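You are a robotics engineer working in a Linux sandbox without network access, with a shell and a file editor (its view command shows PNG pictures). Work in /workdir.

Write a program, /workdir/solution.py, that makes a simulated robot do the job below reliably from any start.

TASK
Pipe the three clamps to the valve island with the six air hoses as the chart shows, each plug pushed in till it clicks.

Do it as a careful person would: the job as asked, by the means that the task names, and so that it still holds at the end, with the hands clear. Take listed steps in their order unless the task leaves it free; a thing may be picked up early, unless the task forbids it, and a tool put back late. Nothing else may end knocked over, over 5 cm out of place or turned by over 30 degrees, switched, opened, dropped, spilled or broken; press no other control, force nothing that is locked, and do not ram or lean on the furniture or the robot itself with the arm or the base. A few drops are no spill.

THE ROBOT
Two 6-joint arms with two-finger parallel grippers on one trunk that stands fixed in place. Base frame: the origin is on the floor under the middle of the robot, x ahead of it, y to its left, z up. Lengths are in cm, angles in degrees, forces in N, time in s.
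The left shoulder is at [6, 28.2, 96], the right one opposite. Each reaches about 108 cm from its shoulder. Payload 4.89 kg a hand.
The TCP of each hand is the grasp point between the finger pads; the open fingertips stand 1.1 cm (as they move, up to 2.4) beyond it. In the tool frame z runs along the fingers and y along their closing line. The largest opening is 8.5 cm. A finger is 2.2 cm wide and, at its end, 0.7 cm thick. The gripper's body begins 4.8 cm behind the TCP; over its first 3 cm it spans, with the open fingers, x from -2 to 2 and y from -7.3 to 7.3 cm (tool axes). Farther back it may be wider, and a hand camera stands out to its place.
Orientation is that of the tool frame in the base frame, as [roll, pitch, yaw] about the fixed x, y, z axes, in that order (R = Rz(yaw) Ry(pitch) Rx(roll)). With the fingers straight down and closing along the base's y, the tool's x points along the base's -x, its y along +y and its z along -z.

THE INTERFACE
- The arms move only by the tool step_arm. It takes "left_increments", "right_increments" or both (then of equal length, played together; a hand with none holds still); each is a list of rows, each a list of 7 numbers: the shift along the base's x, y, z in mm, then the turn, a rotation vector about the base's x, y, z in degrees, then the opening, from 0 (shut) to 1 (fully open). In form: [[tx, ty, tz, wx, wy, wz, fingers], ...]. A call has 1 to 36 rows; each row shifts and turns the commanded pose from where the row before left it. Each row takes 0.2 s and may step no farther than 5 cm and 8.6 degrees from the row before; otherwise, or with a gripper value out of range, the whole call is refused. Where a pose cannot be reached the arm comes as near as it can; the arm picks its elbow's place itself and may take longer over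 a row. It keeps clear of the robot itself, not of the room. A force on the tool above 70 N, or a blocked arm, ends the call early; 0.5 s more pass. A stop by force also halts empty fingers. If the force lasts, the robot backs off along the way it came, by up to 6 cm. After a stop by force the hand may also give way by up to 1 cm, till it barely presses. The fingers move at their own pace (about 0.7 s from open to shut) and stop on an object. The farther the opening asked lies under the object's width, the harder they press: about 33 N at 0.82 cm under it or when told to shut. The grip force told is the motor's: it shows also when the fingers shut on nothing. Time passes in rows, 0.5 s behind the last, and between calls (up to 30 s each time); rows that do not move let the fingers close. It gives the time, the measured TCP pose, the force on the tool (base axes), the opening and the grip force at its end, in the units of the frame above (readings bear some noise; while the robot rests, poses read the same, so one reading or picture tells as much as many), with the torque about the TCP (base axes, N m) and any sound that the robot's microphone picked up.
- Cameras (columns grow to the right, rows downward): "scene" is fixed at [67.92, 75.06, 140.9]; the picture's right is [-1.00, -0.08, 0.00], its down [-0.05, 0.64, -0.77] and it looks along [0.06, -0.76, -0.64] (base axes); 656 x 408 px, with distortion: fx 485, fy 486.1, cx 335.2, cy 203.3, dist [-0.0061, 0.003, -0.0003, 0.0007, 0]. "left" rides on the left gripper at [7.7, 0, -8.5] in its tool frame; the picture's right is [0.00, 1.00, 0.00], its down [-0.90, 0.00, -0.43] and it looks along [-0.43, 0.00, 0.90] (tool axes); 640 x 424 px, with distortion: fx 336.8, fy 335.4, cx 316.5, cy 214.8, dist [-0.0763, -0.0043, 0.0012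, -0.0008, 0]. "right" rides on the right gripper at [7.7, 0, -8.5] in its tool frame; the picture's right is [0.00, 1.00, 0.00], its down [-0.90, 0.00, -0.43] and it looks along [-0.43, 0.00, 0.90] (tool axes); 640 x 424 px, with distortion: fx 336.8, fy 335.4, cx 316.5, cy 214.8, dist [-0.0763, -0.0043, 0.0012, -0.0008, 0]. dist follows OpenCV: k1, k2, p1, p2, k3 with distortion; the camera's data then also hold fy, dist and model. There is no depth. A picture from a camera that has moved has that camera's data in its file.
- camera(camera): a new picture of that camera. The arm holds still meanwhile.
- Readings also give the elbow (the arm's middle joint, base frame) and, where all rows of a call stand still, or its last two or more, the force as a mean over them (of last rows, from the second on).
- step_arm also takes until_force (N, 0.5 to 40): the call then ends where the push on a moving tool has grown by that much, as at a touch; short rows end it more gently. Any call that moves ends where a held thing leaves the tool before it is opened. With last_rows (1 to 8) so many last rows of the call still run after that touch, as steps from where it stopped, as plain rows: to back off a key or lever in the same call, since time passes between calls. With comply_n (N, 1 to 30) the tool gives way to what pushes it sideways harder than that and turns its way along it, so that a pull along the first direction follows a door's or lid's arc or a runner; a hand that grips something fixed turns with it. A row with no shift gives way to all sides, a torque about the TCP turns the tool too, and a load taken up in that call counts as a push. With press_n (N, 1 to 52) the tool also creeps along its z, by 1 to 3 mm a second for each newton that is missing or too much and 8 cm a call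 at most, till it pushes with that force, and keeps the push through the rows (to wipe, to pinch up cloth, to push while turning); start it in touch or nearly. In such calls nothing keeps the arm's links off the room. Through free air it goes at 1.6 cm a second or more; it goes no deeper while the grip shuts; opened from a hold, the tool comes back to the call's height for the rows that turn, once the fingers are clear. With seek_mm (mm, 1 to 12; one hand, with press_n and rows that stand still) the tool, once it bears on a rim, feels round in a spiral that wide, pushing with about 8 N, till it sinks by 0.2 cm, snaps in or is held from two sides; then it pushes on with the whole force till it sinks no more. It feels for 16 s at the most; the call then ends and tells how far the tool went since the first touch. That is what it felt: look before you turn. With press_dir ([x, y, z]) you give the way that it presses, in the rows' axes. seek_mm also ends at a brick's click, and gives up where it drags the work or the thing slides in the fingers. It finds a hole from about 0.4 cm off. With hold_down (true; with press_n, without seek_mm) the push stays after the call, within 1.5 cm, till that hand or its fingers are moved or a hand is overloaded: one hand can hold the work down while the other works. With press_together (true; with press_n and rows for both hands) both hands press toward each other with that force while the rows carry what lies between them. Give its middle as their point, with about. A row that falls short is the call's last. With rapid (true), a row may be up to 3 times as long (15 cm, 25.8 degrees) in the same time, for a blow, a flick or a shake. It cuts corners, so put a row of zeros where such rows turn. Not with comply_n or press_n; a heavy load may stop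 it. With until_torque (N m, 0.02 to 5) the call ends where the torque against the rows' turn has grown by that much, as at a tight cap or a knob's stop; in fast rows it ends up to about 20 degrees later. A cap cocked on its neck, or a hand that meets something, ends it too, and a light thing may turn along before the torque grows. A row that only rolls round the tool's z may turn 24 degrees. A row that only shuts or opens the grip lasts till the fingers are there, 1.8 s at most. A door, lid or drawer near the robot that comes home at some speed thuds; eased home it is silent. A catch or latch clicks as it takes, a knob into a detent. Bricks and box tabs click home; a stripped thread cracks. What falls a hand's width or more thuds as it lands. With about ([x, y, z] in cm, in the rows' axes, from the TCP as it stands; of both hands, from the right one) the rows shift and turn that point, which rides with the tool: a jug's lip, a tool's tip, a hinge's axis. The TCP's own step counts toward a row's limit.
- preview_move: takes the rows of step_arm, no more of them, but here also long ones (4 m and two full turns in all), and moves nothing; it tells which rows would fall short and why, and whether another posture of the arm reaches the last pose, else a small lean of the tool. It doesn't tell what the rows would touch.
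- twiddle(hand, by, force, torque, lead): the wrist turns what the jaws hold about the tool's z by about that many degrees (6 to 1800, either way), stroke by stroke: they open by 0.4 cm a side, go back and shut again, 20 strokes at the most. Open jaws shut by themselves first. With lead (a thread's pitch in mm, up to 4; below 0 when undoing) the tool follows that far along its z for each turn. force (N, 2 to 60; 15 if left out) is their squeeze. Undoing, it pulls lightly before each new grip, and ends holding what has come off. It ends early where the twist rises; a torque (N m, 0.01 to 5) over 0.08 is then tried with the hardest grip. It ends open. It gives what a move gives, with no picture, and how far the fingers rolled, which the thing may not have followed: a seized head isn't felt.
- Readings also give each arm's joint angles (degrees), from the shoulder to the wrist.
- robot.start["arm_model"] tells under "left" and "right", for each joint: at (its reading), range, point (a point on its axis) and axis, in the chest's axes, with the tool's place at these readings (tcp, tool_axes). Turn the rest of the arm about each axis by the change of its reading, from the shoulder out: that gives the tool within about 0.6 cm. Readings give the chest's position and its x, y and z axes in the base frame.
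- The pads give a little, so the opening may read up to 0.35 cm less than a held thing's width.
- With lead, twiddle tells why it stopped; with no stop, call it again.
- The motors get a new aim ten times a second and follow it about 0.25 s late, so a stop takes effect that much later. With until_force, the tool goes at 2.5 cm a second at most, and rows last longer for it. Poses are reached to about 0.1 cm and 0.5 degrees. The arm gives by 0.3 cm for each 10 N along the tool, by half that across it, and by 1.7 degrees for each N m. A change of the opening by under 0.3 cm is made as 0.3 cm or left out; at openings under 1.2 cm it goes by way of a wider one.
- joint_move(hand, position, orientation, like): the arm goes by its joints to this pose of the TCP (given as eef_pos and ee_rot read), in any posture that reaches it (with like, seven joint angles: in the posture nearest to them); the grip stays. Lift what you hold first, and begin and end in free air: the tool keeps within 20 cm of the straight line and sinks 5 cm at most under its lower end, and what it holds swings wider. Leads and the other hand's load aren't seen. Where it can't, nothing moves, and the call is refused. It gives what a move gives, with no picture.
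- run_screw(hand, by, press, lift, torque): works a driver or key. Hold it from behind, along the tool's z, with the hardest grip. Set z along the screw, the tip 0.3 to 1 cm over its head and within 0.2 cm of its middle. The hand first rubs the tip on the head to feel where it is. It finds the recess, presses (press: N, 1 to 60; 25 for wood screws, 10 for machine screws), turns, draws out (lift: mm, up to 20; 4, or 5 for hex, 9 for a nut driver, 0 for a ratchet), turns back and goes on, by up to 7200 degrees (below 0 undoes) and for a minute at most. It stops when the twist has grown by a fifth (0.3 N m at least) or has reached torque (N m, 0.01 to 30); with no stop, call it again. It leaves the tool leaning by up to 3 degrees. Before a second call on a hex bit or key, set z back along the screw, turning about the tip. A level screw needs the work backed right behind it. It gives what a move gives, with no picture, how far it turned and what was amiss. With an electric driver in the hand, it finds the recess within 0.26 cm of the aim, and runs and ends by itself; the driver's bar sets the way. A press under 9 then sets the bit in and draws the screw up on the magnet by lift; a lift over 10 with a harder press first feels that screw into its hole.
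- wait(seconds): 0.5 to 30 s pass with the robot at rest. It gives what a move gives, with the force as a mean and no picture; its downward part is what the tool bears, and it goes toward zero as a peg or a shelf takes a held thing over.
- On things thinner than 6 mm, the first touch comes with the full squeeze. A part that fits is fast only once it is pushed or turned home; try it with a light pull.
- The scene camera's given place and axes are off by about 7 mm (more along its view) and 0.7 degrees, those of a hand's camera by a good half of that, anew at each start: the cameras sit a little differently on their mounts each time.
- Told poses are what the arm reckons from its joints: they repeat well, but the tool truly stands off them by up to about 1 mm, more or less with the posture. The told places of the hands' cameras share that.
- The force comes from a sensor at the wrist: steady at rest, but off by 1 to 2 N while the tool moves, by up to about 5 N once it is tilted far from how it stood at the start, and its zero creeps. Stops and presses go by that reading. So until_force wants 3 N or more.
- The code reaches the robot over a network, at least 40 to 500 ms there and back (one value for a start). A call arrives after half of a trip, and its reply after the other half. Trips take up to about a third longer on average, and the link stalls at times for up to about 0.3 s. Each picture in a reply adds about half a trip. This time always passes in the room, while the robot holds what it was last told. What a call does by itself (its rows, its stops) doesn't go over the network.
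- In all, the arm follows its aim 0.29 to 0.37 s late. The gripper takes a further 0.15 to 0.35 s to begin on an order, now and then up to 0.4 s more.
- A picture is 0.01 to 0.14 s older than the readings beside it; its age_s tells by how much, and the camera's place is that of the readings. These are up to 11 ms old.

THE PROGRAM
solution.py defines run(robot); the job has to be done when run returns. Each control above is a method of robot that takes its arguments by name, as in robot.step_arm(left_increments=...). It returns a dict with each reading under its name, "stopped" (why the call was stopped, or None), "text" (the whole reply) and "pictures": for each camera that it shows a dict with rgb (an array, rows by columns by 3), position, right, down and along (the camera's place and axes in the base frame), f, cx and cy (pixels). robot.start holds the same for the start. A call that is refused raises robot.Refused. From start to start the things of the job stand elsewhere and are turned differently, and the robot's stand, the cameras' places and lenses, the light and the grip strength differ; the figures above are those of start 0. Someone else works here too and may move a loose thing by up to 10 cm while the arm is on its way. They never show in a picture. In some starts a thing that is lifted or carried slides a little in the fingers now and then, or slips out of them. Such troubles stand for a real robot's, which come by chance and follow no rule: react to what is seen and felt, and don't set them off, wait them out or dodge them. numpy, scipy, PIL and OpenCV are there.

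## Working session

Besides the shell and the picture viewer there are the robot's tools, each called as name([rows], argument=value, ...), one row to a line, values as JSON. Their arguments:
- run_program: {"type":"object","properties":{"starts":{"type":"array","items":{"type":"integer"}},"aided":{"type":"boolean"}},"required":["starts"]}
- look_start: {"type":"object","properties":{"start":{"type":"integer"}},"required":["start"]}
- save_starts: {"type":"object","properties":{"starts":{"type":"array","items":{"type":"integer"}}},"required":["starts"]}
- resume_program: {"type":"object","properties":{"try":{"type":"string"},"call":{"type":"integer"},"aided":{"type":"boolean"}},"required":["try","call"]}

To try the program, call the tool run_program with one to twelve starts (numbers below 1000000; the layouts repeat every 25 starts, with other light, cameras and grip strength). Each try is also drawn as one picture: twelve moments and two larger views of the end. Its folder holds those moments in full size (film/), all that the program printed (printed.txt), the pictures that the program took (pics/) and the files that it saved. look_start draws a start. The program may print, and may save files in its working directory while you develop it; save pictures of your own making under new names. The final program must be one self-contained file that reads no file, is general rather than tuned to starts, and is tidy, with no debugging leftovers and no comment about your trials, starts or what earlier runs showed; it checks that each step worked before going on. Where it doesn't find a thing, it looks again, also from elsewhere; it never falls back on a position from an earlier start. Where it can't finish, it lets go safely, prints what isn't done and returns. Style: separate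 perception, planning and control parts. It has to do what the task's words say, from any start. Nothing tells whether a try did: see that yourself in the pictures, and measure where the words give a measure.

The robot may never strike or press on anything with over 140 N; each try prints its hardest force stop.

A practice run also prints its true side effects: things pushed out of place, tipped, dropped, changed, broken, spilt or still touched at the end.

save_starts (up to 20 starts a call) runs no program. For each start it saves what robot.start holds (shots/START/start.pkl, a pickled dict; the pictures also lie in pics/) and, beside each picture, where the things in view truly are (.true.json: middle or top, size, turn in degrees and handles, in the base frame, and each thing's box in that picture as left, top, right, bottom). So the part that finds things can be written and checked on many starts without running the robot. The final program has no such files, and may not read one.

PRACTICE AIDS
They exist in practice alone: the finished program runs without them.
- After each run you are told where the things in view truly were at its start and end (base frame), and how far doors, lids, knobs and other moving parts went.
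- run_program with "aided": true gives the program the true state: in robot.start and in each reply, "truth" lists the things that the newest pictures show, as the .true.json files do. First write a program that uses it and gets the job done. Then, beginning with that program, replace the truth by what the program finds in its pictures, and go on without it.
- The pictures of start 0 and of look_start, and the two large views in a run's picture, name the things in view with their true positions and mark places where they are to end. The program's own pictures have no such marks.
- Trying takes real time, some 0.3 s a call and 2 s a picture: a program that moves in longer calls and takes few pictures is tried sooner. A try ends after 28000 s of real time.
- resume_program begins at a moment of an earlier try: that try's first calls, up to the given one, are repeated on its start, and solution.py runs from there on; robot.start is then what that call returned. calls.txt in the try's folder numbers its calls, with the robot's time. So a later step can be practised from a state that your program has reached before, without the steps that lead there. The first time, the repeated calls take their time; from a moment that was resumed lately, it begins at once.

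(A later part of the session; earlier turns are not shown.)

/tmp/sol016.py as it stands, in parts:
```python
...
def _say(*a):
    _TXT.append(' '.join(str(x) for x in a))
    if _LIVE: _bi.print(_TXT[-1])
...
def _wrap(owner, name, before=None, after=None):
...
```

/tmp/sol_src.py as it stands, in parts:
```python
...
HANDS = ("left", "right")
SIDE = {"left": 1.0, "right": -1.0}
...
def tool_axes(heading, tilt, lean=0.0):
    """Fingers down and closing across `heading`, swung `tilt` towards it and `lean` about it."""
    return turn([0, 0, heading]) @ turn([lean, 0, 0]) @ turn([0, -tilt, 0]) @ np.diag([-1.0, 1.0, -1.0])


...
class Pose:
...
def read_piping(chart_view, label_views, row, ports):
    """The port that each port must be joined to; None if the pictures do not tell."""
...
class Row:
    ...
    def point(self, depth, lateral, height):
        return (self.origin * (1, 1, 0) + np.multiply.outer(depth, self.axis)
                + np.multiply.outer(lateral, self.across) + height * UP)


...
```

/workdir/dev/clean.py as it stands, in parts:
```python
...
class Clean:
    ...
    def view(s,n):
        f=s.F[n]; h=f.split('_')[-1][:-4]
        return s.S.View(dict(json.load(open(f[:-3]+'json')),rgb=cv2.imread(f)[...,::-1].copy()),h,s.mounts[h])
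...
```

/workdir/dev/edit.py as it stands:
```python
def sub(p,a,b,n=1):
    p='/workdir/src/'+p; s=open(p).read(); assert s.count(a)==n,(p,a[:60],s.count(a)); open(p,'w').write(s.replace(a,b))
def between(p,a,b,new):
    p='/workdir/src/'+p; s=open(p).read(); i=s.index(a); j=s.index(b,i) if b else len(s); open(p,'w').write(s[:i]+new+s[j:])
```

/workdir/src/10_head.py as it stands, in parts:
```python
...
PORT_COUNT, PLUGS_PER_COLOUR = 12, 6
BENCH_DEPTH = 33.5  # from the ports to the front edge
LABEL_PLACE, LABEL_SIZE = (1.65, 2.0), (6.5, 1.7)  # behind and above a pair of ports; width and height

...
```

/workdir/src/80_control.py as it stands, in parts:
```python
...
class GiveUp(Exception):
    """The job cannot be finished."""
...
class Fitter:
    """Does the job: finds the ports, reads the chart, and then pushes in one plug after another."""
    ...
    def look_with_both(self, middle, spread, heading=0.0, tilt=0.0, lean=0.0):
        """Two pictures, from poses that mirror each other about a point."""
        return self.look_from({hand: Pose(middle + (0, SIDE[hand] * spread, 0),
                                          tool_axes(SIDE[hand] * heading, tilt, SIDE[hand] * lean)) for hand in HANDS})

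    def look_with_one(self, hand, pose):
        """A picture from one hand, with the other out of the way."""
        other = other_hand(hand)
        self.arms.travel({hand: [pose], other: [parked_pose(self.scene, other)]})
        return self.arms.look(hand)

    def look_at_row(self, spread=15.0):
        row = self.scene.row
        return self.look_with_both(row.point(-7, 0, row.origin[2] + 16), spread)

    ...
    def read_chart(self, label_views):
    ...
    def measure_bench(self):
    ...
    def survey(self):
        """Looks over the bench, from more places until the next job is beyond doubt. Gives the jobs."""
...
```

```bash
cd /workdir && cat src/40_plugs.py
```

```text
# ---- plugs ---------------------------------------------------------------------------

LEAD_STEP = 0.25


@dataclass(eq=False)
class Plug:
    """A plug by the middle of its coloured body and its axis, which points to the nipple."""
    colour: str
    centre: np.ndarray
    axis: np.ndarray
    score: float = 1.0
    port: Port = None
    clicked: bool = False

    @property
    def heading(self):
        return heading_of(self.axis)

    @property
    def tip(self):
        return self.along(BODY_LENGTH / 2 + NIPPLE_LENGTH)

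    @property
    def tail(self):
        return self.along(-BODY_LENGTH / 2 - FERRULE_LENGTH)

    def along(self, stations):
        """The points on the axis that lie this far ahead of the middle."""
        return self.centre + np.multiply.outer(stations, self.axis)

    def coincides(self, other):
        return self.colour == other.colour and np.linalg.norm(self.centre - other.centre) < 0.7


def seated_plug(port, gap=0.0):
    return Plug(port.colour, port.position - port.axis * (BODY_LENGTH / 2 + gap), port.axis)


def facing_axes(view, centre, axis):
    """Two unit vectors across a plug's axis: towards the camera, and sideways to it."""
    side = unit(np.cross(axis, view.position - centre))
    return np.cross(side, axis), side


def plug_likeness(view, colour, centres, axes):
    """How well plugs at these poses match the picture: a coloured body between two steel ends."""
    near, side = facing_axes(view, centres, axes)
    half = BODY_LENGTH / 2

    def share(image, stations, radius, angles):
        t, a = (grid.ravel() for grid in np.meshgrid(stations, np.radians(angles)))
        frame = np.stack([axes, near, side], axis=-2)
        offsets = np.stack([t, radius * np.cos(a), radius * np.sin(a)], axis=-1)
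        return view.at(image, centres[..., None, :] + offsets @ frame).mean(axis=-1)

    own, likely = view.paint[colour], view.likely[colour]
    body = share(likely, np.linspace(0.25 - half, half - 0.25, 5), BODY_RADIUS, (-52, -20, 20, 52))
    ferrule = share(own, [-half - 0.5 * FERRULE_LENGTH], FERRULE_RADIUS, (-50, 0, 50))
    nose = share(own, [half + 0.35, half + 0.7], BODY_RADIUS, (-45, 0, 45))
    flanks = share(own, (-0.9, 0.0, 0.9), BODY_RADIUS + 0.4, (-90, 90))
    hose = share(likely, -half - FERRULE_LENGTH - np.array([0.45, 0.8, 1.15]), HOSE_RADIUS, [0])
    return body - 0.35 * ferrule - 0.35 * nose - 0.3 * flanks + 0.25 * (hose - 1)


def find_lead(view, plug):
    """Points along the first stretch of a plug's hose, LEAD_STEP apart, and how well the picture bears them out."""
    kinks, bends = (grid.reshape(-1, 1) for grid in np.meshgrid(np.arange(-8, 8.1, 2), np.arange(-9, 9.1, 0.75)))
    lengths = np.arange(0, 6, LEAD_STEP)
    ways = direction(plug.heading + 180 + kinks + bends * lengths)
    sag = (BODY_RADIUS - HOSE_RADIUS) * ramp(lengths, 0.5, 6)[:, None] * UP
    leads = plug.tail + LEAD_STEP * (np.cumsum(ways, axis=1) - ways) - sag
    shares = np.mean([view.at(view.likely[plug.colour], leads + side * np.cross(UP, ways), outside=0.5)
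                      for side in (-0.2, 0, 0.2)], axis=0)
    scores = np.average(shares, axis=1, weights=8 - lengths) - 0.004 * (abs(kinks) + abs(bends))[:, 0]
    return leads[scores.argmax()], scores.max()


def outline_of(view, plug):
    """Points on the edge of a plug's coloured body, with their outward directions."""
    near, side = facing_axes(view, plug.centre, plug.axis)
    sight = view.position - plug.centre
    graze = BODY_RADIUS / (sight @ near)
    points, outward = [], []
    for sign in (-1, 1):
        rim = graze * near + sign * np.sqrt(1 - graze ** 2) * side
        for station in np.linspace(-0.25, 0.4, 7) * BODY_LENGTH:
            points.append(plug.centre + station * plug.axis + BODY_RADIUS * rim)
            outward.append(rim)
    for sign, stub in ((-1, FERRULE_RADIUS), (1, NIPPLE_RADIUS)):
        radius = stub if sign * (sight @ plug.axis) > BODY_LENGTH / 2 else BODY_RADIUS
        for angle in np.radians([-36, -18, 0, 18, 36]):
            points.append(plug.centre + sign * (BODY_LENGTH / 2 - BODY_BEVEL) * plug.axis
                          + radius * (np.cos(angle) * near + np.sin(angle) * side))
            outward.append(sign * plug.axis)
    return np.array(points), np.array(outward)


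def find_edges(view, plug, reach):
    """Where the body's colour ends along each outward line: pixels, image normals, and which were found."""
    points, outward = outline_of(view, plug)
    pixels = view.project(points)
    normals = unit(view.project(points + 0.1 * outward) - pixels)
    scale = view.focal[0] / np.linalg.norm(plug.centre - view.position)
    steps = np.linspace(-1, 1, 41) * max(3.0, reach * scale)
    lines = pixels[:, None] + steps[:, None] * normals[:, None]
    profiles = view.sample(view.vivid[plug.colour], lines)
    offsets, found = find_fall(profiles, steps, 0.55 * max(np.percentile(profiles[:, :15], 75), 0.4))
    return pixels + offsets[:, None] * normals, normals, found


def fit_plug(views, guess, spread, frame=None, start=(0, 0, 0, 0, 0), width_slack=0.6):
    """Fits a plug's pose to the edges of its body.

    `spread` says how far the guess may be off: along the three axes of `frame` (by default ahead,
    sideways and up), in heading and in pitch. The fit begins at the offsets `start`. The body may seem
    `width_slack` pixels too wide or narrow. The result's score is the share of edges that agree.
    """
    if frame is None:
        frame = turn([0, 0, guess.heading])
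    on_side = np.arange(24) < 14

    def posed(x):
        axis = turn(frame[:, 2] * x[3]) @ turn(frame[:, 1] * -x[4]) @ guess.axis
        return Plug(guess.colour, guess.centre + frame @ x[:3], axis)

    def errors(x, edges):
        plug, swell = posed(x), np.where(on_side, x[5], x[6])
        misses = [(((view.project(outline_of(view, plug)[0]) - pixels) * normals).sum(axis=1) + swell)[found]
                  for view, (pixels, normals, found) in zip(views, edges)]
        return np.concatenate(misses)

    x, prior = np.array([*start, 0.0, 0.0]), np.array([*spread, width_slack, 0.6])
    for reach in (0.6, 0.35):
        edges = [find_edges(view, posed(x), reach) for view in views]
        for _ in range(3):
            error = errors(x, edges)
            slope = np.array([(errors(x + step, edges) - error) / 0.01 for step in 0.01 * np.eye(len(x))]).T
            weight = 1 / (0.7 ** 2 + error ** 2 / 2)
            x = x - np.linalg.solve(slope.T * weight @ slope + np.diag(prior ** -2),
                                    slope.T * weight @ error + x / prior ** 2)
    plug = posed(x)
    plug.score = (abs(errors(x, edges)) < 1.5).sum() / (len(on_side) * len(views))
    return plug


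def find_plugs(view, axis_height, allowed):
    """The plugs that lie on the bench in a picture, where `allowed` (a test of points) lets them be."""
    depth = cv2.distanceTransform((view.painted > 0.5).astype(np.uint8), cv2.DIST_L2, 5)
    rows, columns = np.nonzero(depth >= 2.0)
    if not len(rows):
        return []
    points = view.on_plane(np.stack([columns, rows], axis=1), UP * axis_height)
    sight = points - view.position
    ranges = np.linalg.norm(sight, axis=1)
    keep = (depth[rows, columns] * ranges / view.focal[0] > 0.47) & (sight @ view.axes[:, 2] > 0) & (ranges < 75)
    points = points[keep & allowed(points)]
    points = np.unique(np.round(points / 0.25) * 0.25 * (1, 1, 0) + UP * axis_height, axis=0)
    headings = np.arange(-180.0, 180.0, 10.0)
    found = []
    for colour in COLOURS:
        nearby = cv2.dilate(view.paint[colour], np.ones((9, 9), np.uint8))
        spots = points[view.at(nearby, points) > 0.5]
        if not len(spots):
            continue
        centres, axes = np.broadcast_arrays(spots[:, None], direction(headings)[None])
        scores = plug_likeness(view, colour, centres, axes)
        found += [Plug(colour, spots[k], direction(headings[scores[k].argmax()]), scores[k].max())
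                  for k in np.flatnonzero(scores.max(axis=1) > 0.45)]
    plugs = []
    for plug in sorted(found, key=lambda p: -p.score):
        if all(abs((plug.centre - p.centre) @ p.axis) > 2.4
               or np.linalg.norm(np.cross(plug.centre - p.centre, p.axis)) > 1.2 for p in plugs):
            plugs.append(plug)
    for plug in plugs:
        fitted = fit_plug([view], plug, (0.3, 0.2, 0.001, 8.0, 0.01))
        plug.centre, plug.axis = fitted.centre, fitted.axis
        if find_lead(view, Plug(plug.colour, plug.centre, -plug.axis))[1] > find_lead(view, plug)[1] + 0.1:
            plug.axis = -plug.axis
    return plugs


def find_held_plug(view, expected, tool):
    """The plug between the fingers, which may have slid or swung from where it was gripped; None if it is gone."""
    hinge = tool.axes[:, 1]
    frame = np.column_stack([expected.axis, hinge, np.cross(expected.axis, hinge)])
    ahead, swing = (grid.ravel() for grid in np.meshgrid(np.arange(-2.4, 2.0, 0.1), np.arange(-30, 41, 5.0)))
    scores = plug_likeness(view, expected.colour, expected.centre + ahead[:, None] * expected.axis,
                           turn(-swing[:, None] * hinge) @ expected.axis)
    best = np.argmax(scores - 0.03 * abs(ahead) - 0.001 * abs(swing))
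    fits = [fit_plug([view], expected, (0.25, 0.15, 0.06, 0.5, 1.0), frame, width_slack=3),
            fit_plug([view], expected, (0.4, 0.15, 0.2, 0.5, 15.0), frame, (ahead[best], 0, 0, 0, swing[best]), 3)]
    plug = fits[1] if fits[1].score > fits[0].score + 0.1 else fits[0]
    hose = view.at(view.likely[plug.colour], plug.tail - np.array([0.3, 0.55, 0.8])[:, None] * plug.axis).mean()
    return plug if plug.score > 0.55 and hose > 0.5 else None


def find_raised_plug(views, plug):
    """A plug's pose from several pictures if they agree that it lies on something, else the plug as it is."""
    fitted = fit_plug(views, plug, (0.3, 0.2, 0.4, 3.0, 8.0))
    raised = fitted.centre[2] > plug.centre[2] + 0.25
    return fitted if raised and fitted.score > 0.7 else plug


def find_seat_gap(views, port):
    """How far the plug in a port stands out from its seat; None if there is no plug."""
    gaps = np.arange(-0.1, NIPPLE_LENGTH + 0.3, 0.05)
    centres = seated_plug(port).centre - gaps[:, None] * port.axis
    axes = np.broadcast_to(port.axis, centres.shape)
    scores = np.mean([plug_likeness(view, port.colour, centres, axes) for view in views], axis=0)
    if scores.max() < 0.45:
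        return None
    fitted = fit_plug(views, seated_plug(port, gaps[scores.argmax()]), (0.3, 0.1, 0.02, 1.0, 1.0))
    return (seated_plug(port).centre - fitted.centre) @ port.axis


def find_bench_height(views, row, allowed):
    """The height of the bench top, from the plugs that lie on it, seen in two pictures."""
    depth, lateral = np.meshgrid(np.arange(-30, -3, 0.3), np.arange(-30, 30, 0.15))
    heights = row.origin[2] - np.arange(0.5, 9.0, 0.15)
    agreement = [np.prod([view.at(view.painted, row.point(depth, lateral, height)) for view in views], axis=0).sum()
                 for height in heights]
    rough = heights[np.argmax(agreement)] + BODY_RADIUS - HOSE_RADIUS
    fits = [fit_plug(views, plug, (0.5, 0.5, 0.5, 8.0, 0.01))
            for view in views for plug in find_plugs(view, rough, allowed)]
    heights = [plug.centre[2] for plug in fits if plug.score > 0.8]
    return np.median(heights) - BODY_RADIUS if len(heights) >= 3 else None
```

```bash
cd /workdir/dev && cp -r ../src src_031b && python3 - <<'E'
from edit import *
between('80_control.py','    def read_chart(self, label_views):','    def survey(self):','''    def read_chart(self, views):
        """Reads the labels and the chart, by choice with a camera that is not dazzled, and else with the nearer one."""
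        scene, row = self.scene, self.scene.row
        dazzled = {hand: np.median([view.glare for view in views if view.hand == hand]) > 0.5 for hand in HANDS}
        first, second = sorted(HANDS, key=lambda hand: (dazzled[hand], -SIDE[hand] * row.origin[1]))
        label_views = [view for view in views if not dazzled[view.hand]]
        for hand, depth, tilt, spread in ((first, -10, 68, 0), (first, -10, 68, 15), (second, -7, 62, 13),
                                          (first, -18, 64, 20)):
            if spread:
                places = row.point(-3, np.array([spread, 0, -spread]), row.origin[2] + 16)
                label_views = [self.look_with_one(hand, Pose(place, tool_axes(row.heading, 0))) for place in places]
            pose = Pose(row.point(depth, 3 * SIDE[hand], row.origin[2] + 22), tool_axes(row.heading, tilt))
            scene.partner = read_piping(self.look_with_one(hand, pose), label_views, row, scene.ports)
            if scene.partner:
                return
        raise GiveUp("the chart could not be read")

''')
E
cat edit.py; sed -n '/def read_chart/,/def inspect/p' ../src/80_control.py; cat mkresume.py; grep -n "look_at_row\|measure_bench\|find_bench_height\|\.bench = \|\.bench is" ../src/*.py *.py | grep -v "^t[0-9]"
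```

```text
def sub(p,a,b,n=1):
    p='/workdir/src/'+p; s=open(p).read(); assert s.count(a)==n,(p,a[:60],s.count(a)); open(p,'w').write(s.replace(a,b))
def between(p,a,b,new):
    p='/workdir/src/'+p; s=open(p).read(); i=s.index(a); j=s.index(b,i) if b else len(s); open(p,'w').write(s[:i]+new+s[j:])
    def read_chart(self, views):
        """Reads the labels and the chart, by choice with a camera that is not dazzled, and else with the nearer one."""
        scene, row = self.scene, self.scene.row
        dazzled = {hand: np.median([view.glare for view in views if view.hand == hand]) > 0.5 for hand in HANDS}
        first, second = sorted(HANDS, key=lambda hand: (dazzled[hand], -SIDE[hand] * row.origin[1]))
        label_views = [view for view in views if not dazzled[view.hand]]
        for hand, depth, tilt, spread in ((first, -10, 68, 0), (first, -10, 68, 15), (second, -7, 62, 13),
                                          (first, -18, 64, 20)):
            if spread:
                places = row.point(-3, np.array([spread, 0, -spread]), row.origin[2] + 16)
                label_views = [self.look_with_one(hand, Pose(place, tool_axes(row.heading, 0))) for place in places]
            pose = Pose(row.point(depth, 3 * SIDE[hand], row.origin[2] + 22), tool_axes(row.heading, tilt))
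            scene.partner = read_piping(self.look_with_one(hand, pose), label_views, row, scene.ports)
            if scene.partner:
                return
        raise GiveUp("the chart could not be read")

    def survey(self):
        """Looks over the bench, from more places until the next job is beyond doubt. Gives the jobs."""
        scene = self.scene
        scene.begin_survey()
        for depth, spread, height in ((-20, 17, 36), (-29, 15, 34), (-15, 27, 30), (-18, 14, 22)):
            scene.add_overviews(self.look_with_both(scene.row.point(depth, 0, scene.bench + height), spread))
            jobs = plan_jobs(scene)
            if (len(scene.plugs) == PORT_COUNT and jobs and is_certain(scene, jobs[0])
                    and scene.is_found(jobs[0].plug, jobs[0].mate)):
                break
        return jobs

    def inspect(self, hand, plug):
# mkresume.py ROUNDS RUN:CALL ... : extra2.py that makes the program go on from the advance at those calls (chosen by the robot's time)
import sys,pickle,glob
states=[]
for a in sys.argv[2:]:
    run,call=a.split(':')
    d=glob.glob('/workdir/runs/'+run)[0]; snap=pickle.load(open(d+'/snap.pkl','rb')); k=max(c for c in snap if c<=int(call))
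    st,L=pickle.load(open(d+'/log.pkl','rb')); keep={a:st[a] for a in ('arm_model','chest position','chest axes')}
    t=[r['time'] for _,_,r in L[:k] if 'time' in r][-1]
    states.append((t,keep,snap[k])); print(run,'resume at call',k,'time',t)
open('/workdir/dev/extra2.py','w').write('''
_STATES = _pickle.loads(%r)
_init = Arms.__init__
def _i(s, robot):
    global _PORTS, _BENCH, _PLUGS
    _, st, snap = min(_STATES, key=lambda e: abs(e[0] - robot.start['time']))
    _PORTS, mounts, _BENCH, _PLUGS = _pickle.loads(snap)
    robot.start = dict(robot.start, **st); _init(s, robot); s.mounts.update(mounts)
Arms.__init__ = _i
def _ports(s): return [Port(*p) for p in _PORTS], []
def _chart(s, v):
    sc = s.scene; sc.partner = {p: sc.ports[j] for p, j in zip(sc.ports, [4,5,8,9,0,1,10,11,2,3,6,7])}; sc.bench = _BENCH
    sc.plugs = [Plug(c, ce, ax, score, None if port is None else sc.ports[port], cl) for c, ce, ax, score, port, cl in _PLUGS]
Fitter.find_ports = _ports; Fitter.read_chart = _chart; Fitter.measure_bench = lambda s: None
Fitter.MAX_ROUNDS = %d
''' % (pickle.dumps(states), int(sys.argv[1])))
../src/40_plugs.py:217:def find_bench_height(views, row, allowed):
../src/60_scene.py:45:        self.bench = None
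../src/80_control.py:130:        self.measure_bench()
../src/80_control.py:144:            scene.check_seats(self.look_at_row())
../src/80_control.py:189:    def look_at_row(self, spread=15.0):
extra.py:6:_wrap(Fitter, 'measure_bench', after=lambda r, s: _say('bench %.2f' % s.scene.bench))
mkresume.py:21:    sc = s.scene; sc.partner = {p: sc.ports[j] for p, j in zip(sc.ports, [4,5,8,9,0,1,10,11,2,3,6,7])}; sc.bench = _BENCH
mkresume.py:23:Fitter.find_ports = _ports; Fitter.read_chart = _chart; Fitter.measure_bench = lambda s: None
```

```bash
cd /workdir/dev && python3 - <<'E'
from edit import *
sub('80_control.py','        self.measure_bench()\n','')
sub('80_control.py','''    def look_at_row(self, spread=15.0):
        row = self.scene.row
        return self.look_with_both(row.point(-7, 0, row.origin[2] + 16), spread)
''','''    def look_at_row(self):
        row = self.scene.row
        return self.look_with_both(row.point(-7, 0, row.origin[2] + 16), 15)
''')
between('40_plugs.py','\n\ndef find_bench_height',None,'\n\n')
sub('60_scene.py','        self.bench = None\n','        self.bench = self.row.origin[2] - PORT_HEIGHT\n')
sub('10_head.py','BENCH_DEPTH = 33.5  # from the ports to the front edge\n','PORT_HEIGHT, BENCH_DEPTH = 4.0, 33.5  # from the ports down to the bench top, and out to its front edge\n')
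s=open('extra.py').read().replace("_wrap(Fitter, 'measure_bench', after=lambda r, s: _say('bench %.2f' % s.scene.bench))","_wrap(Fitter, 'read_chart', after=lambda r, s, v: _say('bench %.2f' % s.scene.bench))"); open('extra.py','w').write(s)
s=open('mkresume.py').read().replace("; Fitter.measure_bench = lambda s: None",""); open('mkresume.py','w').write(s)
E
cd ..; tail -c 300 src/40_plugs.py | cat -A | tail -6; head -3 src/50_hoses.py; awk 'length>120 {print FILENAME": "FNR}' src/*.py; dev/build.sh; python3 dev/unused.py; cat dev/brief.py
```

```text
    if scores.max() < 0.45:$
        return None$
    fitted = fit_plug(views, seated_plug(port, gaps[scores.argmax()]), (0.3, 0.1, 0.02, 1.0, 1.0))$
    return (seated_plug(port).centre - fitted.centre) @ port.axis$
$
$
# ---- hoses ---------------------------------------------------------------------------

TRACE_STEP = 0.5
2200 solution.py
once: ['run']
# brief.py [-a] GLOB.. : one line per job; without -a, clean jobs are only counted
import sys,glob,re
ALL='-a' in sys.argv
for d in sorted(sum((glob.glob('/workdir/runs/%s'%a) for a in sys.argv[1:] if a!='-a'),[])):
    out=[]; cur=''; clean=0; head=''; n=''
    def flush():
        global cur,clean
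        if cur:
            if cur.split()[1]=='seats' and not ALL:
                g=[float(x) for x in re.findall(r'g(-?\d\.\d+)',cur)]; cur=re.sub(r' g-?\d\.\d+','',cur)+' n%d %.2f..%.2f'%(len(g),min(g+[9]),max(g+[-9]))
            if not ALL and re.fullmatch(r'\S+ \d+ \S+ \d+ c0.[0-2]\d \S+ \S+ z2.[5-8]\d held p-?\d s\S+ -?0.[0-2]\d,-?0.[0-2]\d,-?0.[0-2]\d room\S+ SNAP',cur) and 'z2.8' not in cur: clean+=1; out.append('.'+cur.split()[3])
            else: out.append('\n'+cur[:300]+' ')
        cur=''
    for l in open(d+'/log.txt'):
        l=l.rstrip(); w=l.split()
        if not w: continue
        if w[0].startswith('#'):
            n=w[0]
            if 'seek_mm' in l:
                m=re.search(r'(\[[^[]*\])[^[]*$',l); cur+=' seek%s'%(m.group(1).replace(' ','') if m else '')
            if "'until_force': 4.5" in l and 'stopped' in l: cur+=' SNAG'
            if "'until_force': 30" in l and 'snap' not in l: cur+=' NOSNAP'
            if "'until_force': 6" in l and 'stopped' in l: cur+=' GUARD'
            for k in('snap','pop','thud'):
                if k in l.replace('stopped',''): cur+=' '+k.upper()
        elif w[0]=='JOB': flush(); cur=n+' '+' '.join(w[1:4])
        elif w[0]=='PRINT': cur+=' !! '+' '.join(w[1:]).replace('Looking again: ','').replace('All six hoses are fitted as the chart shows.','DONE')[:90]
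        elif w[0]=='NOTE': cur+=' '+' '.join(w[1:])
        elif w[0] in('real','bench','chart'): head+=' '+l
        elif w[0]=='CRASH': head+=' CRASH '+open(d+'/log.txt').read().split('CRASH')[1][-500:]
    flush(); print('=====',d[14:],head); print(''.join(out).strip('\n'))
```

run_program(starts=[150,170,171,174,175,176,177,178])

```text
start 150: the program ran to its end; ended at 621 s after 258 calls; force stops 0; side effects: none; picture: runs/037_start150/film.png
truly, at the start (base frame, cm): blue air hose middle [69.4, 34.3, 74.3]; blue hose plug middle [82.0, 34.6, 74.7], turned -100.0 degrees; blue hose plug middle [81.1, 29.8, 74.7], turned -100.0 degrees; red air hose middle [71.5, 19.0, 74.3]; red hose plug middle [84.1, 17.6, 74.7], turned -107.0 degrees; red hose plug middle [82.6, 13.0, 74.7], turned -107.0 degrees; red air hose middle [67.9, 9.2, 74.3]; red hose plug middle [80.2, 6.5, 74.7], turned -113.0 degrees; red hose plug middle [78.2, 2.1, 74.7], turned -113.0 degrees; blue air hose middle [66.3, -5.0, 74.3]; blue hose plug middle [78.7, -3.5, 74.7], turned -94.0 degrees; blue hose plug middle [78.4, -8.3, 74.7], turned -94.0 degrees; red air hose middle [63.5, -16.1, 74.3]; red hose plug middle [76.1, -16.9, 74.7], turned -105.0 degrees; red hose plug middle [74.8, -21.5, 74.7], turned -105.0 degrees; blue air hose middle [62.8, -31.9, 74.3]
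truly, at the end (base frame, cm): blue air hose middle [76.2, 17.6, 76.3]; blue hose plug middle [87.6, 27.6, 78.0], turned -90.0 degrees; blue hose plug middle [87.6, 8.0, 78.0], turned -90.0 degrees; red air hose middle [76.2, 13.9, 76.0]; red hose plug middle [87.6, 23.4, 78.0], turned -90.0 degrees; red hose plug middle [87.5, 4.0, 78.0], turned -90.0 degrees; red air hose middle [77.6, -1.2, 76.2]; red hose plug middle [87.5, 12.0, 78.0], turned -90.0 degrees; red hose plug middle [87.5, -15.6, 78.0], turned -91.0 degrees; blue air hose middle [77.8, 1.4, 76.2]; blue hose plug middle [87.6, 16.0, 78.0], turned -90.0 degrees; blue hose plug middle [87.5, -11.4, 78.0], turned -90.0 degrees; red air hose middle [76.6, -15.1, 76.2]; red hose plug middle [87.5, -4.0, 78.0], turned -90.0 degrees; red hose plug middle [87.5, -26.6, 78.0], turned -90.0 degrees; blue air hose middle [76.5, -11.1, 76.3]
PRINT All six hoses are fitted as the chart shows. | real 1087 cpu 28 calls 258

start 170: the program ran to its end; ended at 694 s after 264 calls; force stops 0; side effects: none; picture: runs/037_start170/film.png
truly, at the start (base frame, cm): blue air hose middle [61.8, 37.5, 74.3]; blue hose plug middle [74.3, 38.4, 74.7], turned -97.0 degrees; blue hose plug middle [73.7, 33.6, 74.7], turned -97.0 degrees; red air hose middle [63.6, 25.3, 74.3]; red hose plug middle [76.0, 23.4, 74.7], turned -110.0 degrees; red hose plug middle [74.4, 18.9, 74.7], turned -110.0 degrees; red air hose middle [60.1, 14.4, 74.3]; red hose plug middle [71.9, 10.2, 74.7], turned -121.0 degrees; red hose plug middle [69.5, 6.1, 74.7], turned -121.0 degrees; blue air hose middle [64.3, 3.1, 74.3]; blue hose plug middle [77.1, 3.7, 74.7], turned -106.0 degrees; blue hose plug middle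 [75.8, -1.0, 74.7], turned -106.0 degrees; red air hose middle [65.9, -15.1, 74.3]; red hose plug middle [76.9, -9.2, 74.7], turned -72.0 degrees; red hose plug middle [78.5, -13.6, 74.7], turned -75.0 degrees; blue air hose middle [61.3, -24.1, 74.5]
truly, at the end (base frame, cm): blue air hose middle [71.1, 22.6, 76.3]; blue hose plug middle [82.6, 32.6, 78.0], turned -90.0 degrees; blue hose plug middle [82.6, 13.0, 78.0], turned -90.0 degrees; red air hose middle [71.2, 18.9, 75.9]; red hose plug middle [82.6, 28.4, 78.0], turned -90.0 degrees; red hose plug middle [82.5, 9.0, 78.0], turned -91.0 degrees; red air hose middle [72.6, 3.3, 76.4]; red hose plug middle [82.6, 17.0, 78.0], turned -90.0 degrees; red hose plug middle [82.5, -10.6, 78.0], turned -90.0 degrees; blue air hose middle [72.6, 6.8, 76.1]; blue hose plug middle [82.6, 21.0, 78.0], turned -90.0 degrees; blue hose plug middle [82.5, -6.4, 78.0], turned -90.0 degrees; red air hose middle [71.6, -10.1, 76.0]; red hose plug middle [82.5, 1.0, 78.0], turned -90.0 degrees; red hose plug middle [82.5, -21.6, 78.0], turned -90.0 degrees; blue air hose middle [74.9, -6.3, 78.3]
PRINT Looking again: a red plug has slipped out of the fingers | PRINT All six hoses are fitted as the chart shows. | real 1190 cpu 28 calls 264

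start 171: the program ran to its end; ended at 654 s after 261 calls; force stops 0; side effects: none; picture: runs/037_start171/film.png
truly, at the start (base frame, cm): blue air hose middle [71.3, 19.9, 74.3]; blue hose plug middle [82.2, 26.2, 74.7], turned -71.0 degrees; blue hose plug middle [83.7, 21.6, 74.7], turned -71.0 degrees; red air hose middle [65.5, -2.2, 74.6]; red hose plug middle [74.3, 7.0, 74.7], turned -54.0 degrees; red hose plug middle [76.8, 3.0, 74.7], turned -55.0 degrees; red air hose middle [72.6, 4.0, 74.9]; red hose plug middle [83.8, -0.9, 74.7], turned -121.0 degrees; red hose plug middle [81.3, -5.0, 74.7], turned -121.0 degrees; blue air hose middle [66.4, -5.2, 74.6]; blue hose plug middle [78.0, -10.6, 74.8], turned -126.0 degrees; blue hose plug middle [74.5, -14.5, 74.7], turned -128.0 degrees; red air hose middle [67.2, -28.8, 74.3]; red hose plug middle [79.0, -24.3, 74.7], turned -80.0 degrees; red hose plug middle [79.8, -29.0, 74.7], turned -80.0 degrees; blue air hose middle [60.1, -40.1, 74.3]
truly, at the end (base frame, cm): blue air hose middle [76.1, 7.5, 76.3]; blue hose plug middle [87.5, 17.6, 78.0], turned -90.0 degrees; blue hose plug middle [87.6, -2.0, 78.0], turned -90.0 degrees; red air hose middle [76.2, 4.0, 76.1]; red hose plug middle [87.6, 13.4, 78.0], turned -90.0 degrees; red hose plug middle [87.5, -6.0, 78.0], turned -91.0 degrees; red air hose middle [77.6, -11.6, 76.2]; red hose plug middle [87.5, 2.0, 78.0], turned -90.0 degrees; red hose plug middle [87.5, -25.6, 78.0], turned -90.0 degrees; blue air hose middle [77.5, -7.7, 77.0]; blue hose plug middle [87.5, -21.4, 78.0], turned 90.0 degrees; blue hose plug middle [87.5, 6.0, 78.0], turned 91.0 degrees; red air hose middle [76.6, -25.2, 76.0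]; red hose plug middle [87.5, -14.0, 78.0], turned -90.0 degrees; red hose plug middle [87.5, -36.6, 78.0], turned -90.0 degrees; blue air hose middle [76.5, -21.1, 76.2]
PRINT All six hoses are fitted as the chart shows. | real 1161 cpu 40 calls 261

start 174: the program ran to its end; ended at 697 s after 291 calls; force stops 0; side effects: none; picture: runs/037_start174/film.png
truly, at the start (base frame, cm): blue air hose middle [59.0, 30.3, 74.3]; blue hose plug middle [69.5, 37.3, 74.7], turned -70.0 degrees; blue hose plug middle [71.3, 32.8, 74.8], turned -67.0 degrees; red air hose middle [67.5, 28.8, 74.4]; red hose plug middle [79.6, 25.2, 74.7], turned -117.0 degrees; red hose plug middle [77.4, 21.2, 74.7], turned -118.0 degrees; red air hose middle [65.2, 15.6, 74.3]; red hose plug middle [77.8, 16.8, 74.7], turned -96.0 degrees; red hose plug middle [77.3, 12.0, 74.7], turned -96.0 degrees; blue air hose middle [59.9, -0.9, 74.4]; blue hose plug middle [72.4, 0.1, 74.7], turned -95.0 degrees; blue hose plug middle [72.0, -3.8, 74.7], turned -95.0 degrees; red air hose middle [50.1, -3.6, 74.1]; red hose plug middle [62.5, -1.6, 74.7], turned -91.0 degrees; red hose plug middle [62.3, -6.3, 74.7], turned -92.0 degrees; blue air hose middle [65.2, -23.4, 74.3]
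truly, at the end (base frame, cm): blue air hose middle [71.2, 22.8, 76.1]; blue hose plug middle [82.6, 32.6, 78.0], turned -90.0 degrees; blue hose plug middle [82.5, 13.0, 78.0], turned -90.0 degrees; red air hose middle [71.4, 19.6, 76.3]; red hose plug middle [82.6, 28.4, 78.0], turned -90.0 degrees; red hose plug middle [82.5, 9.0, 78.0], turned -90.0 degrees; red air hose middle [72.8, 4.4, 76.2]; red hose plug middle [82.5, 17.0, 78.0], turned -90.0 degrees; red hose plug middle [82.5, -10.6, 78.0], turned -91.0 degrees; blue air hose middle [72.6, 6.9, 76.3]; blue hose plug middle [82.6, 21.0, 78.0], turned -89.0 degrees; blue hose plug middle [82.5, -6.4, 78.0], turned -91.0 degrees; red air hose middle [71.7, -9.3, 76.5]; red hose plug middle [82.5, 1.0, 78.0], turned -90.0 degrees; red hose plug middle [82.5, -21.6, 78.0], turned -91.0 degrees; blue air hose middle [71.7, -6.7, 76.2]
PRINT Looking again: a blue plug has slipped out of the fingers | PRINT All six hoses are fitted as the chart shows. | real 1278 cpu 39 calls 291

start 175: the program ran to its end; ended at 586 s after 217 calls; force stops 0; side effects: none; picture: runs/037_start175/film.png
truly, at the start (base frame, cm): blue air hose middle [69.4, 34.3, 74.3]; blue hose plug middle [82.0, 34.6, 74.7], turned -100.0 degrees; blue hose plug middle [81.1, 29.8, 74.7], turned -100.0 degrees; red air hose middle [71.5, 19.0, 74.3]; red hose plug middle [84.1, 17.6, 74.7], turned -107.0 degrees; red hose plug middle [82.6, 13.0, 74.7], turned -107.0 degrees; red air hose middle [67.9, 9.2, 74.3]; red hose plug middle [80.2, 6.5, 74.7], turned -113.0 degrees; red hose plug middle [78.2, 2.1, 74.7], turned -113.0 degrees; blue air hose middle [66.3, -5.0, 74.3]; blue hose plug middle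 [78.7, -3.5, 74.7], turned -94.0 degrees; blue hose plug middle [78.4, -8.3, 74.7], turned -94.0 degrees; red air hose middle [63.5, -16.1, 74.3]; red hose plug middle [76.1, -16.9, 74.7], turned -105.0 degrees; red hose plug middle [74.8, -21.5, 74.7], turned -105.0 degrees; blue air hose middle [62.8, -31.9, 74.3]
truly, at the end (base frame, cm): blue air hose middle [76.2, 17.6, 76.3]; blue hose plug middle [87.6, 27.6, 78.0], turned -90.0 degrees; blue hose plug middle [87.6, 8.0, 78.0], turned -90.0 degrees; red air hose middle [76.2, 13.9, 76.0]; red hose plug middle [87.6, 23.4, 78.0], turned -90.0 degrees; red hose plug middle [87.5, 4.0, 78.0], turned -90.0 degrees; red air hose middle [77.6, -1.2, 76.2]; red hose plug middle [87.5, 12.0, 78.0], turned -90.0 degrees; red hose plug middle [87.5, -15.6, 78.0], turned -91.0 degrees; blue air hose middle [77.8, 1.4, 76.2]; blue hose plug middle [87.6, 16.0, 78.0], turned -90.0 degrees; blue hose plug middle [87.5, -11.4, 78.0], turned -90.0 degrees; red air hose middle [76.6, -15.1, 76.2]; red hose plug middle [87.5, -4.0, 78.0], turned -90.0 degrees; red hose plug middle [87.5, -26.6, 78.0], turned -90.0 degrees; blue air hose middle [76.5, -11.1, 76.4]
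PRINT All six hoses are fitted as the chart shows. | real 999 cpu 26 calls 217

start 176: the program ran to its end; ended at 633 s after 243 calls; force stops 0; side effects: none; picture: runs/037_start176/film.png
truly, at the start (base frame, cm): blue air hose middle [69.6, 39.0, 74.3]; blue hose plug middle [81.3, 34.7, 74.7], turned -121.0 degrees; blue hose plug middle [78.8, 30.6, 74.7], turned -121.0 degrees; red air hose middle [58.3, 12.6, 74.3]; red hose plug middle [69.7, 18.0, 74.7], turned -75.0 degrees; red hose plug middle [70.9, 13.4, 74.7], turned -75.0 degrees; red air hose middle [66.9, 8.7, 74.3]; red hose plug middle [78.5, 14.4, 74.7], turned -84.0 degrees; red hose plug middle [79.0, 9.6, 74.7], turned -84.0 degrees; blue air hose middle [58.4, -1.8, 74.5]; blue hose plug middle [70.0, -0.2, 74.9], turned 104.0 degrees; blue hose plug middle [70.3, -5.5, 74.7], turned 69.0 degrees; red air hose middle [66.4, -12.2, 74.3]; red hose plug middle [78.9, -13.0, 74.7], turned -106.0 degrees; red hose plug middle [77.8, -17.7, 74.7], turned -105.0 degrees; blue air hose middle [61.3, -25.0, 74.3]
truly, at the end (base frame, cm): blue air hose middle [71.2, 17.6, 76.2]; blue hose plug middle [82.6, 27.6, 78.0], turned -90.0 degrees; blue hose plug middle [82.5, 8.0, 78.0], turned -90.0 degrees; red air hose middle [71.2, 13.7, 76.1]; red hose plug middle [82.6, 23.4, 78.0], turned -90.0 degrees; red hose plug middle [82.5, 4.0, 78.0], turned -90.0 degrees; red air hose middle [72.7, -2.2, 76.4]; red hose plug middle [82.5, 12.0, 78.0], turned -90.0 degrees; red hose plug middle [82.5, -15.6, 78.0], turned -90.0 degrees; blue air hose middle [72.6, 2.2, 76.2]; blue hose plug middle [82.5, -11.4, 78.0], turned 90.0 degrees; blue hose plug middle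 [82.6, 16.0, 78.0], turned 90.0 degrees; red air hose middle [71.8, -14.4, 76.2]; red hose plug middle [82.5, -4.0, 78.0], turned -90.0 degrees; red hose plug middle [82.5, -26.6, 78.0], turned -90.0 degrees; blue air hose middle [71.6, -12.1, 76.2]
PRINT Looking again: a blue plug has slipped out of the fingers | PRINT All six hoses are fitted as the chart shows. | real 1132 cpu 37 calls 243

start 177: the program ran to its end; ended at 615 s after 247 calls; force stops 0; side effects: none; picture: runs/037_start177/film.png
truly, at the start (base frame, cm): blue air hose middle [66.1, 26.0, 74.3]; blue hose plug middle [78.6, 27.2, 74.7], turned -95.0 degrees; blue hose plug middle [78.2, 22.5, 74.7], turned -95.0 degrees; red air hose middle [62.3, 11.6, 74.3]; red hose plug middle [74.9, 11.7, 74.7], turned -101.0 degrees; red hose plug middle [74.0, 7.0, 74.7], turned -101.0 degrees; red air hose middle [71.2, -4.8, 74.3]; red hose plug middle [81.2, 2.9, 74.7], turned -63.0 degrees; red hose plug middle [83.2, -1.4, 74.7], turned -63.0 degrees; blue air hose middle [63.7, -10.2, 74.5]; blue hose plug middle [75.9, -8.0, 74.8], turned -93.0 degrees; blue hose plug middle [76.2, -13.2, 74.7], turned -93.0 degrees; red air hose middle [69.1, -23.4, 74.3]; red hose plug middle [80.7, -18.7, 74.7], turned -79.0 degrees; red hose plug middle [81.6, -23.4, 74.7], turned -79.0 degrees; blue air hose middle [65.8, -38.8, 74.3]
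truly, at the end (base frame, cm): blue air hose middle [76.2, 12.7, 76.2]; blue hose plug middle [87.6, 22.6, 78.0], turned -90.0 degrees; blue hose plug middle [87.5, 3.0, 78.0], turned -90.0 degrees; red air hose middle [76.2, 8.7, 76.1]; red hose plug middle [87.6, 18.4, 78.0], turned -90.0 degrees; red hose plug middle [87.5, -1.0, 78.0], turned -90.0 degrees; red air hose middle [77.8, -6.2, 76.2]; red hose plug middle [87.6, 7.0, 78.0], turned -90.0 degrees; red hose plug middle [87.5, -20.6, 78.0], turned -91.0 degrees; blue air hose middle [77.6, -3.5, 76.2]; blue hose plug middle [87.5, 11.0, 78.0], turned -89.0 degrees; blue hose plug middle [87.5, -16.4, 78.0], turned -90.0 degrees; red air hose middle [77.0, -19.9, 76.3]; red hose plug middle [87.5, -9.0, 78.0], turned -90.0 degrees; red hose plug middle [87.5, -31.6, 78.0], turned -90.0 degrees; blue air hose middle [76.6, -16.8, 76.2]
PRINT Looking again: a blue plug has slipped out of the fingers | PRINT Looking again: a blue plug did not go in | PRINT All six hoses are fitted as the chart shows. | real 1097 cpu 32 calls 247

start 178: the program ran to its end; ended at 581 s after 222 calls; force stops 0; side effects: none; picture: runs/037_start178/film.png
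truly, at the start (base frame, cm): blue air hose middle [70.1, 30.9, 74.3]; blue hose plug middle [82.5, 28.7, 74.7], turned -111.0 degrees; blue hose plug middle [80.8, 24.2, 74.7], turned -111.0 degrees; red air hose middle [69.3, 14.4, 74.3]; red hose plug middle [81.8, 13.1, 74.7], turned -107.0 degrees; red hose plug middle [80.4, 8.5, 74.7], turned -107.0 degrees; red air hose middle [70.5, -1.2, 74.3]; red hose plug middle [81.9, 4.0, 74.7], turned -76.0 degrees; red hose plug middle [83.0, -0.7, 74.7], turned -76.0 degrees; blue air hose middle [71.4, -11.3, 74.3]; blue hose plug middle [83.7, -8.8, 74.7], turned -89.0 degrees; blue hose plug middle [83.8, -13.6, 74.7], turned -89.0 degrees; red air hose middle [67.8, -19.3, 74.3]; red hose plug middle [80.4, -19.4, 74.7], turned -102.0 degrees; red hose plug middle [79.4, -24.1, 74.7], turned -102.0 degrees; blue air hose middle [69.0, -38.4, 74.3]
truly, at the end (base frame, cm): blue air hose middle [76.2, 12.6, 76.3]; blue hose plug middle [87.6, 22.6, 78.0], turned -90.0 degrees; blue hose plug middle [87.5, 3.0, 78.0], turned -90.0 degrees; red air hose middle [76.2, 8.9, 76.0]; red hose plug middle [87.6, 18.4, 78.0], turned -90.0 degrees; red hose plug middle [87.5, -1.0, 78.0], turned -90.0 degrees; red air hose middle [77.7, -6.0, 76.2]; red hose plug middle [87.5, 7.0, 78.0], turned -90.0 degrees; red hose plug middle [87.5, -20.6, 78.0], turned -91.0 degrees; blue air hose middle [77.8, -3.5, 76.2]; blue hose plug middle [87.6, 11.0, 78.0], turned -90.0 degrees; blue hose plug middle [87.5, -16.4, 78.0], turned -90.0 degrees; red air hose middle [76.8, -19.4, 76.2]; red hose plug middle [87.5, -9.0, 78.0], turned -90.0 degrees; red hose plug middle [87.5, -31.6, 78.0], turned -90.0 degrees; blue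 air hose middle [76.6, -17.1, 76.3]
PRINT All six hoses are fitted as the chart shows. | real 1045 cpu 30 calls 222
```

```bash
cd /workdir; python3 dev/brief.py '037_*'
```

```text
===== 037_start150  chart None chart None chart ok bench 73.96 real 1087 cpu 28 calls 258
.3.9
#68 8 r(-6.2,12.6,h-17) 5 c0.08 l15 o2.7 z2.75 BACK1.1 held p-0 s0.96 -0.01,0.15,-0.01 room1.06 SNAP .1
#101 2 b(-10.5,-8.7,h-5) 8 c0.37 r0 o2.5 z2.50 SLIDE3.4/1.0 held p-1 s0.67 0.08,0.07,-0.03 ok1.0 held p-1 s0.58 0.11,0.06,-0.03 room1.03 SNAP 
#120 3 b(-6.1,-1.6,h27) 2 c0.00 l15 o2.7 z2.75 held p2 s0.88 -0.03,0.09,0.04 room0.63 seek[1.07,0.02,-0.15] SNAP 
#137 7 r(-12.8,-17.2,h-15) 7 nogrip nogrip nogrip haul0.66 HAUL@(-18,-16)by(-7,-0) r0 o1.3 z2.45 .4.0
#181 7 r(-19.1,-16.9,h-9) 7 nogrip nogrip nogrip haul0.21 HAUL@(-24,-16)by(-0,7) r0 o1.3 z2.45 .7.11.6.10
#257 seats !! DONE n12 -0.26..-0.11 
===== 037_start170  chart ok bench 73.94 real 1190 cpu 28 calls 264
.5.1.2.8.7.11
#116 10 r(-11.9,5.0,h-31) 3 c0.64 l0 o2.5 z2.50 SLIDE4.9/0.0 held p-0 s0.79 -0.06,-0.02,-0.01 ok0.9 held p-0 s0.83 -0.03,-0.06,-0.01 room0.88 SNAP 
#135 7 r(-12.6,-0.9,h-54) 9 c0.00 r15 o2.7 z2.75 GUARD !! a red plug has slipped out of the fingers 
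#146 7 r(-12.4,-1.1,h-58) 9 c0.38 r0 o2.5 z2.50 SLIDE3.4/1.0 held p0 s0.71 -0.02,-0.02,0.00 ok0.9 held p0 s1.00 0.02,-0.04,-0.00 room0.91 SNAP 
#165 4 b(-12.5,-34.9,h-36) 6 c0.00 r15 o2.7 z2.75 held p2 s1.00 0.03,-0.04,0.05 room0.62 seek[1.05,0.0,-0.1] SNAP 
#182 0 b(-14.8,-21.8,h-95) 10 c0.36 r0 o2.5 z2.50 SLIDE3.4/1.0 held p-1 s0.79 0.13,0.64,-0.06 ok0.3 held p-1 s1.00 -0.67,-0.04,-0.06 room0.24 SNAP SNAG .4.0
#235 seats n12 -0.11..-0.04 
#235 0 PRESS 10 r15 o2.6 z6.01 NOSNAP NOSNAP NOCLICK 
#248 seats n12 -0.16..-0.07 
#248 5 PRESS 0 l15 o2.6 z6.00 NOSNAP NOSNAP NOCLICK SNAG 
#263 seats !! DONE n12 -0.14..-0.08 
===== 037_start171  chart ok bench 73.92 real 1161 cpu 40 calls 261
.7.11.3.9.5.1
#116 0 b(-13.1,-5.4,h-64) 2 c4.44 haul1.32 HAUL@(-15,9)by(-11,11) r0 o1.8 z3.49 .6.10.4.0
#195 1 b(-30.7,5.9,h-112) 8 c0.00 r15 o2.7 z2.75 held p-0 s0.96 0.11,0.06,0.00 room0.61 SNAP FOLLOW(-39,2) 
#220 2 RETRIEVE 2 AT(-31,-6)TO(-16,7) l0 o1.3 z2.49 
#234 2 b(-12.9,19.2,h84) 2 c0.49 l0 o2.5 z2.50 SLIDE-3.4/1.0 BACK3.9 held p-2 s0.83 0.08,0.03,-0.06 ok0.6 held p-1 s1.00 0.08,0.01,-0.04 room0.63 NOSNAP SNAP SNAG SNAG 
#260 seats !! DONE n12 -0.19..-0.05 
===== 037_start174  chart ok bench 74.03 real 1278 cpu 39 calls 291
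.9.3.5
#71 11 r(-1.9,20.4,h8) 1 c0.00 l15 o2.7 z2.75 BACK1.5 held p0 s0.88 -0.04,0.18,-0.01 room0.52 SNAP 
#88 1 b(-10.9,22.6,h46) 4 c0.42 l0 o2.5 z2.50 SLIDE3.4/1.0 held p-1 s1.00 -0.46,-0.29,-0.07 ok0.4 held p-1 s1.00 -0.60,0.15,-0.06 room0.32 SNAP SNAG SNAG SNAG 
#113 5 b(-15.9,29.1,h73) 0 c0.00 l15 o2.7 z2.75 GUARD !! a blue plug has slipped out of the fingers 
#124 5 b(-15.6,29.1,h77) 0 c0.39 l0 o2.5 z2.50 SLIDE3.4/1.0 held p-0 s0.96 -0.09,-0.03,-0.02 ok0.8 held p-0 s0.83 -0.10,0.16,-0.01 room0.79 SNAP .2
#159 2 b(-13.7,-16.7,h-66) 8 c0.00 r15 o2.7 z2.75 held p0 s1.00 0.22,0.04,0.03 room0.78 seek[1.06,0.01,-0.13] SNAP .11
#192 6 r(-15.3,-5.6,h62) 7 c0.00 l15 o2.7 z2.75 BACK2.2 held p-0 s0.92 -0.12,0.17,-0.02 room0.54 SNAP .6
#225 3 b(-4.6,-27.3,h-51) 10 nogrip nogrip nogrip haul0.63 HAUL@(-9,-23)by(-2,7) r0 o1.3 z2.45 
#237 3 b(-2.5,-21.1,h-30) 10 nogrip nogrip nogrip haul0.70 HAUL@(-8,-18)by(-7,2) r0 o1.3 z2.45 
#249 3 b(-2.0,-25.4,h-46) 10 nogrip nogrip nogrip haul0.51 HAUL@(-5,-22)by(-5,5) r0 o1.3 z2.45 
#261 3 b(-2.3,-22.5,h-36) 10 nogrip nogrip nogrip haul1.08 HAUL@(-6,-20)by(-6,3) r0 o1.3 z2.45 
#273 3 b(-2.2,-23.3,h-39) 10 c1.57 r25 o2.7 z2.79 BACK1.5 held p-0 s0.92 0.00,0.10,-0.01 room1.10 SNAP 
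#290 seats !! DONE n12 -0.16..-0.06 
===== 037_start175  chart ok bench 73.91 real 999 cpu 26 calls 217
.3.9
#52 9 r(-6.3,12.7,h-17) 5 c0.08 l15 o2.7 z2.75 BACK1.1 held p-0 s1.00 0.03,0.08,-0.01 room1.05 SNAP .1
#85 1 b(-10.5,-8.7,h-5) 8 c0.37 r0 o2.5 z2.50 SLIDE3.4/1.0 held p-1 s0.92 -0.02,0.15,-0.02 ok0.9 held p-0 s0.96 -0.03,0.15,-0.01 room0.94 SNAP .2.4.0.7.11.6.10
#216 seats !! DONE n12 -0.14..-0.09 
===== 037_start176  chart ok bench 73.98 real 1132 cpu 37 calls 243
#23 1 b(-13.6,-5.8,h-21) 2 c0.00 l15 o2.7 z2.75 GUARD !! a blue plug has slipped out of the fingers 
#34 1 b(-13.6,-5.6,h-21) 2 c0.40 l0 o2.5 z2.50 SLIDE3.4/1.0 held p-0 s0.96 -0.05,0.05,-0.01 ok1.0 held p0 s0.96 -0.02,0.01,-0.01 room1.00 SNAP .8.6.10
#101 6 r(-5.0,-13.3,h-15) 7 c1.87 haul0.33 HAUL@(-9,-12)by(-7,0) r0 o1.3 z2.45 .7.11.9
#161 7 r(-5.6,3.0,h19) 3 c0.00 l15 o2.7 z2.75 held p-0 s1.00 -0.13,0.02,-0.02 room0.43 seek[0.86,-0.01,0.18] SNAP .5.1.4.0
#242 seats !! DONE n12 -0.15..-0.08 
===== 037_start177  chart ok bench 74.00 real 1097 cpu 32 calls 247
.8
#36 0 b(-11.0,-1.2,h34) 2 c0.79 l0 o2.5 z2.50 SLIDE-4.9/1.0 BACK5.3 held p-2 s0.79 0.44,0.43,0.08 ok1.2 held p-1 s0.96 0.66,0.10,0.01 room1.24 SNAP .7.11.3
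#104 11 r(-2.8,4.7,h10) 9 c0.00 r15 o2.7 z2.75 BACK1.5 held p0 s0.96 -0.04,0.11,-0.01 room0.60 SNAP 
#121 1 b(-12.5,-27.9,h20) 6 c0.00 r15 o2.7 z2.75 GUARD !! a blue plug has slipped out of the fingers 
#132 1 b(-11.4,-26.9,h1) 6 raised 1.4 c0.49 r0 o2.5 z3.87 SLIDE-4.8/1.0 BACK2.8 held p13 s0.92 -0.14,0.10,-0.07 ok0.6 held p-1 s1.00 -0.14,0.11,-0.04 room0.56 BADHOLD t-13 PUTDOWN(-8,-1)h0 !! a blue plug did not go in .6.10.5.1.4.0
#246 seats !! DONE n12 -0.11..-0.00 
===== 037_start178  chart ok bench 74.01 real 1045 cpu 30 calls 222
.3.9.5.1.8
#100 3 b(-3.1,-3.6,h7) 2 c0.00 l15 o2.7 z2.75 BACK1.5 held p1 s0.96 -0.08,0.02,0.00 room0.52 SNAP .4.0.6.10
#181 9 r(-8.6,-14.8,h-12) 7 c0.37 r0 o2.5 z2.50 SLIDE-2.6/1.6 BACK2.5 held p-1 s0.75 -0.07,0.11,-0.03 ok0.5 held p-0 s0.79 0.01,0.09,-0.01 room0.60 SNAP 
#201 10 r(-8.5,-20.1,h-39) 11 c1.64 haul2.15 r0 o2.5 z2.50 SLIDE-4.1/1.0 BACK4.7 held p-0 s0.75 -0.02,0.04,-0.02 ok0.4 held p-0 s0.79 0.08,0.08,-0.01 room0.53 SNAP 
#221 seats !! DONE n12 -0.15..-0.09 
```

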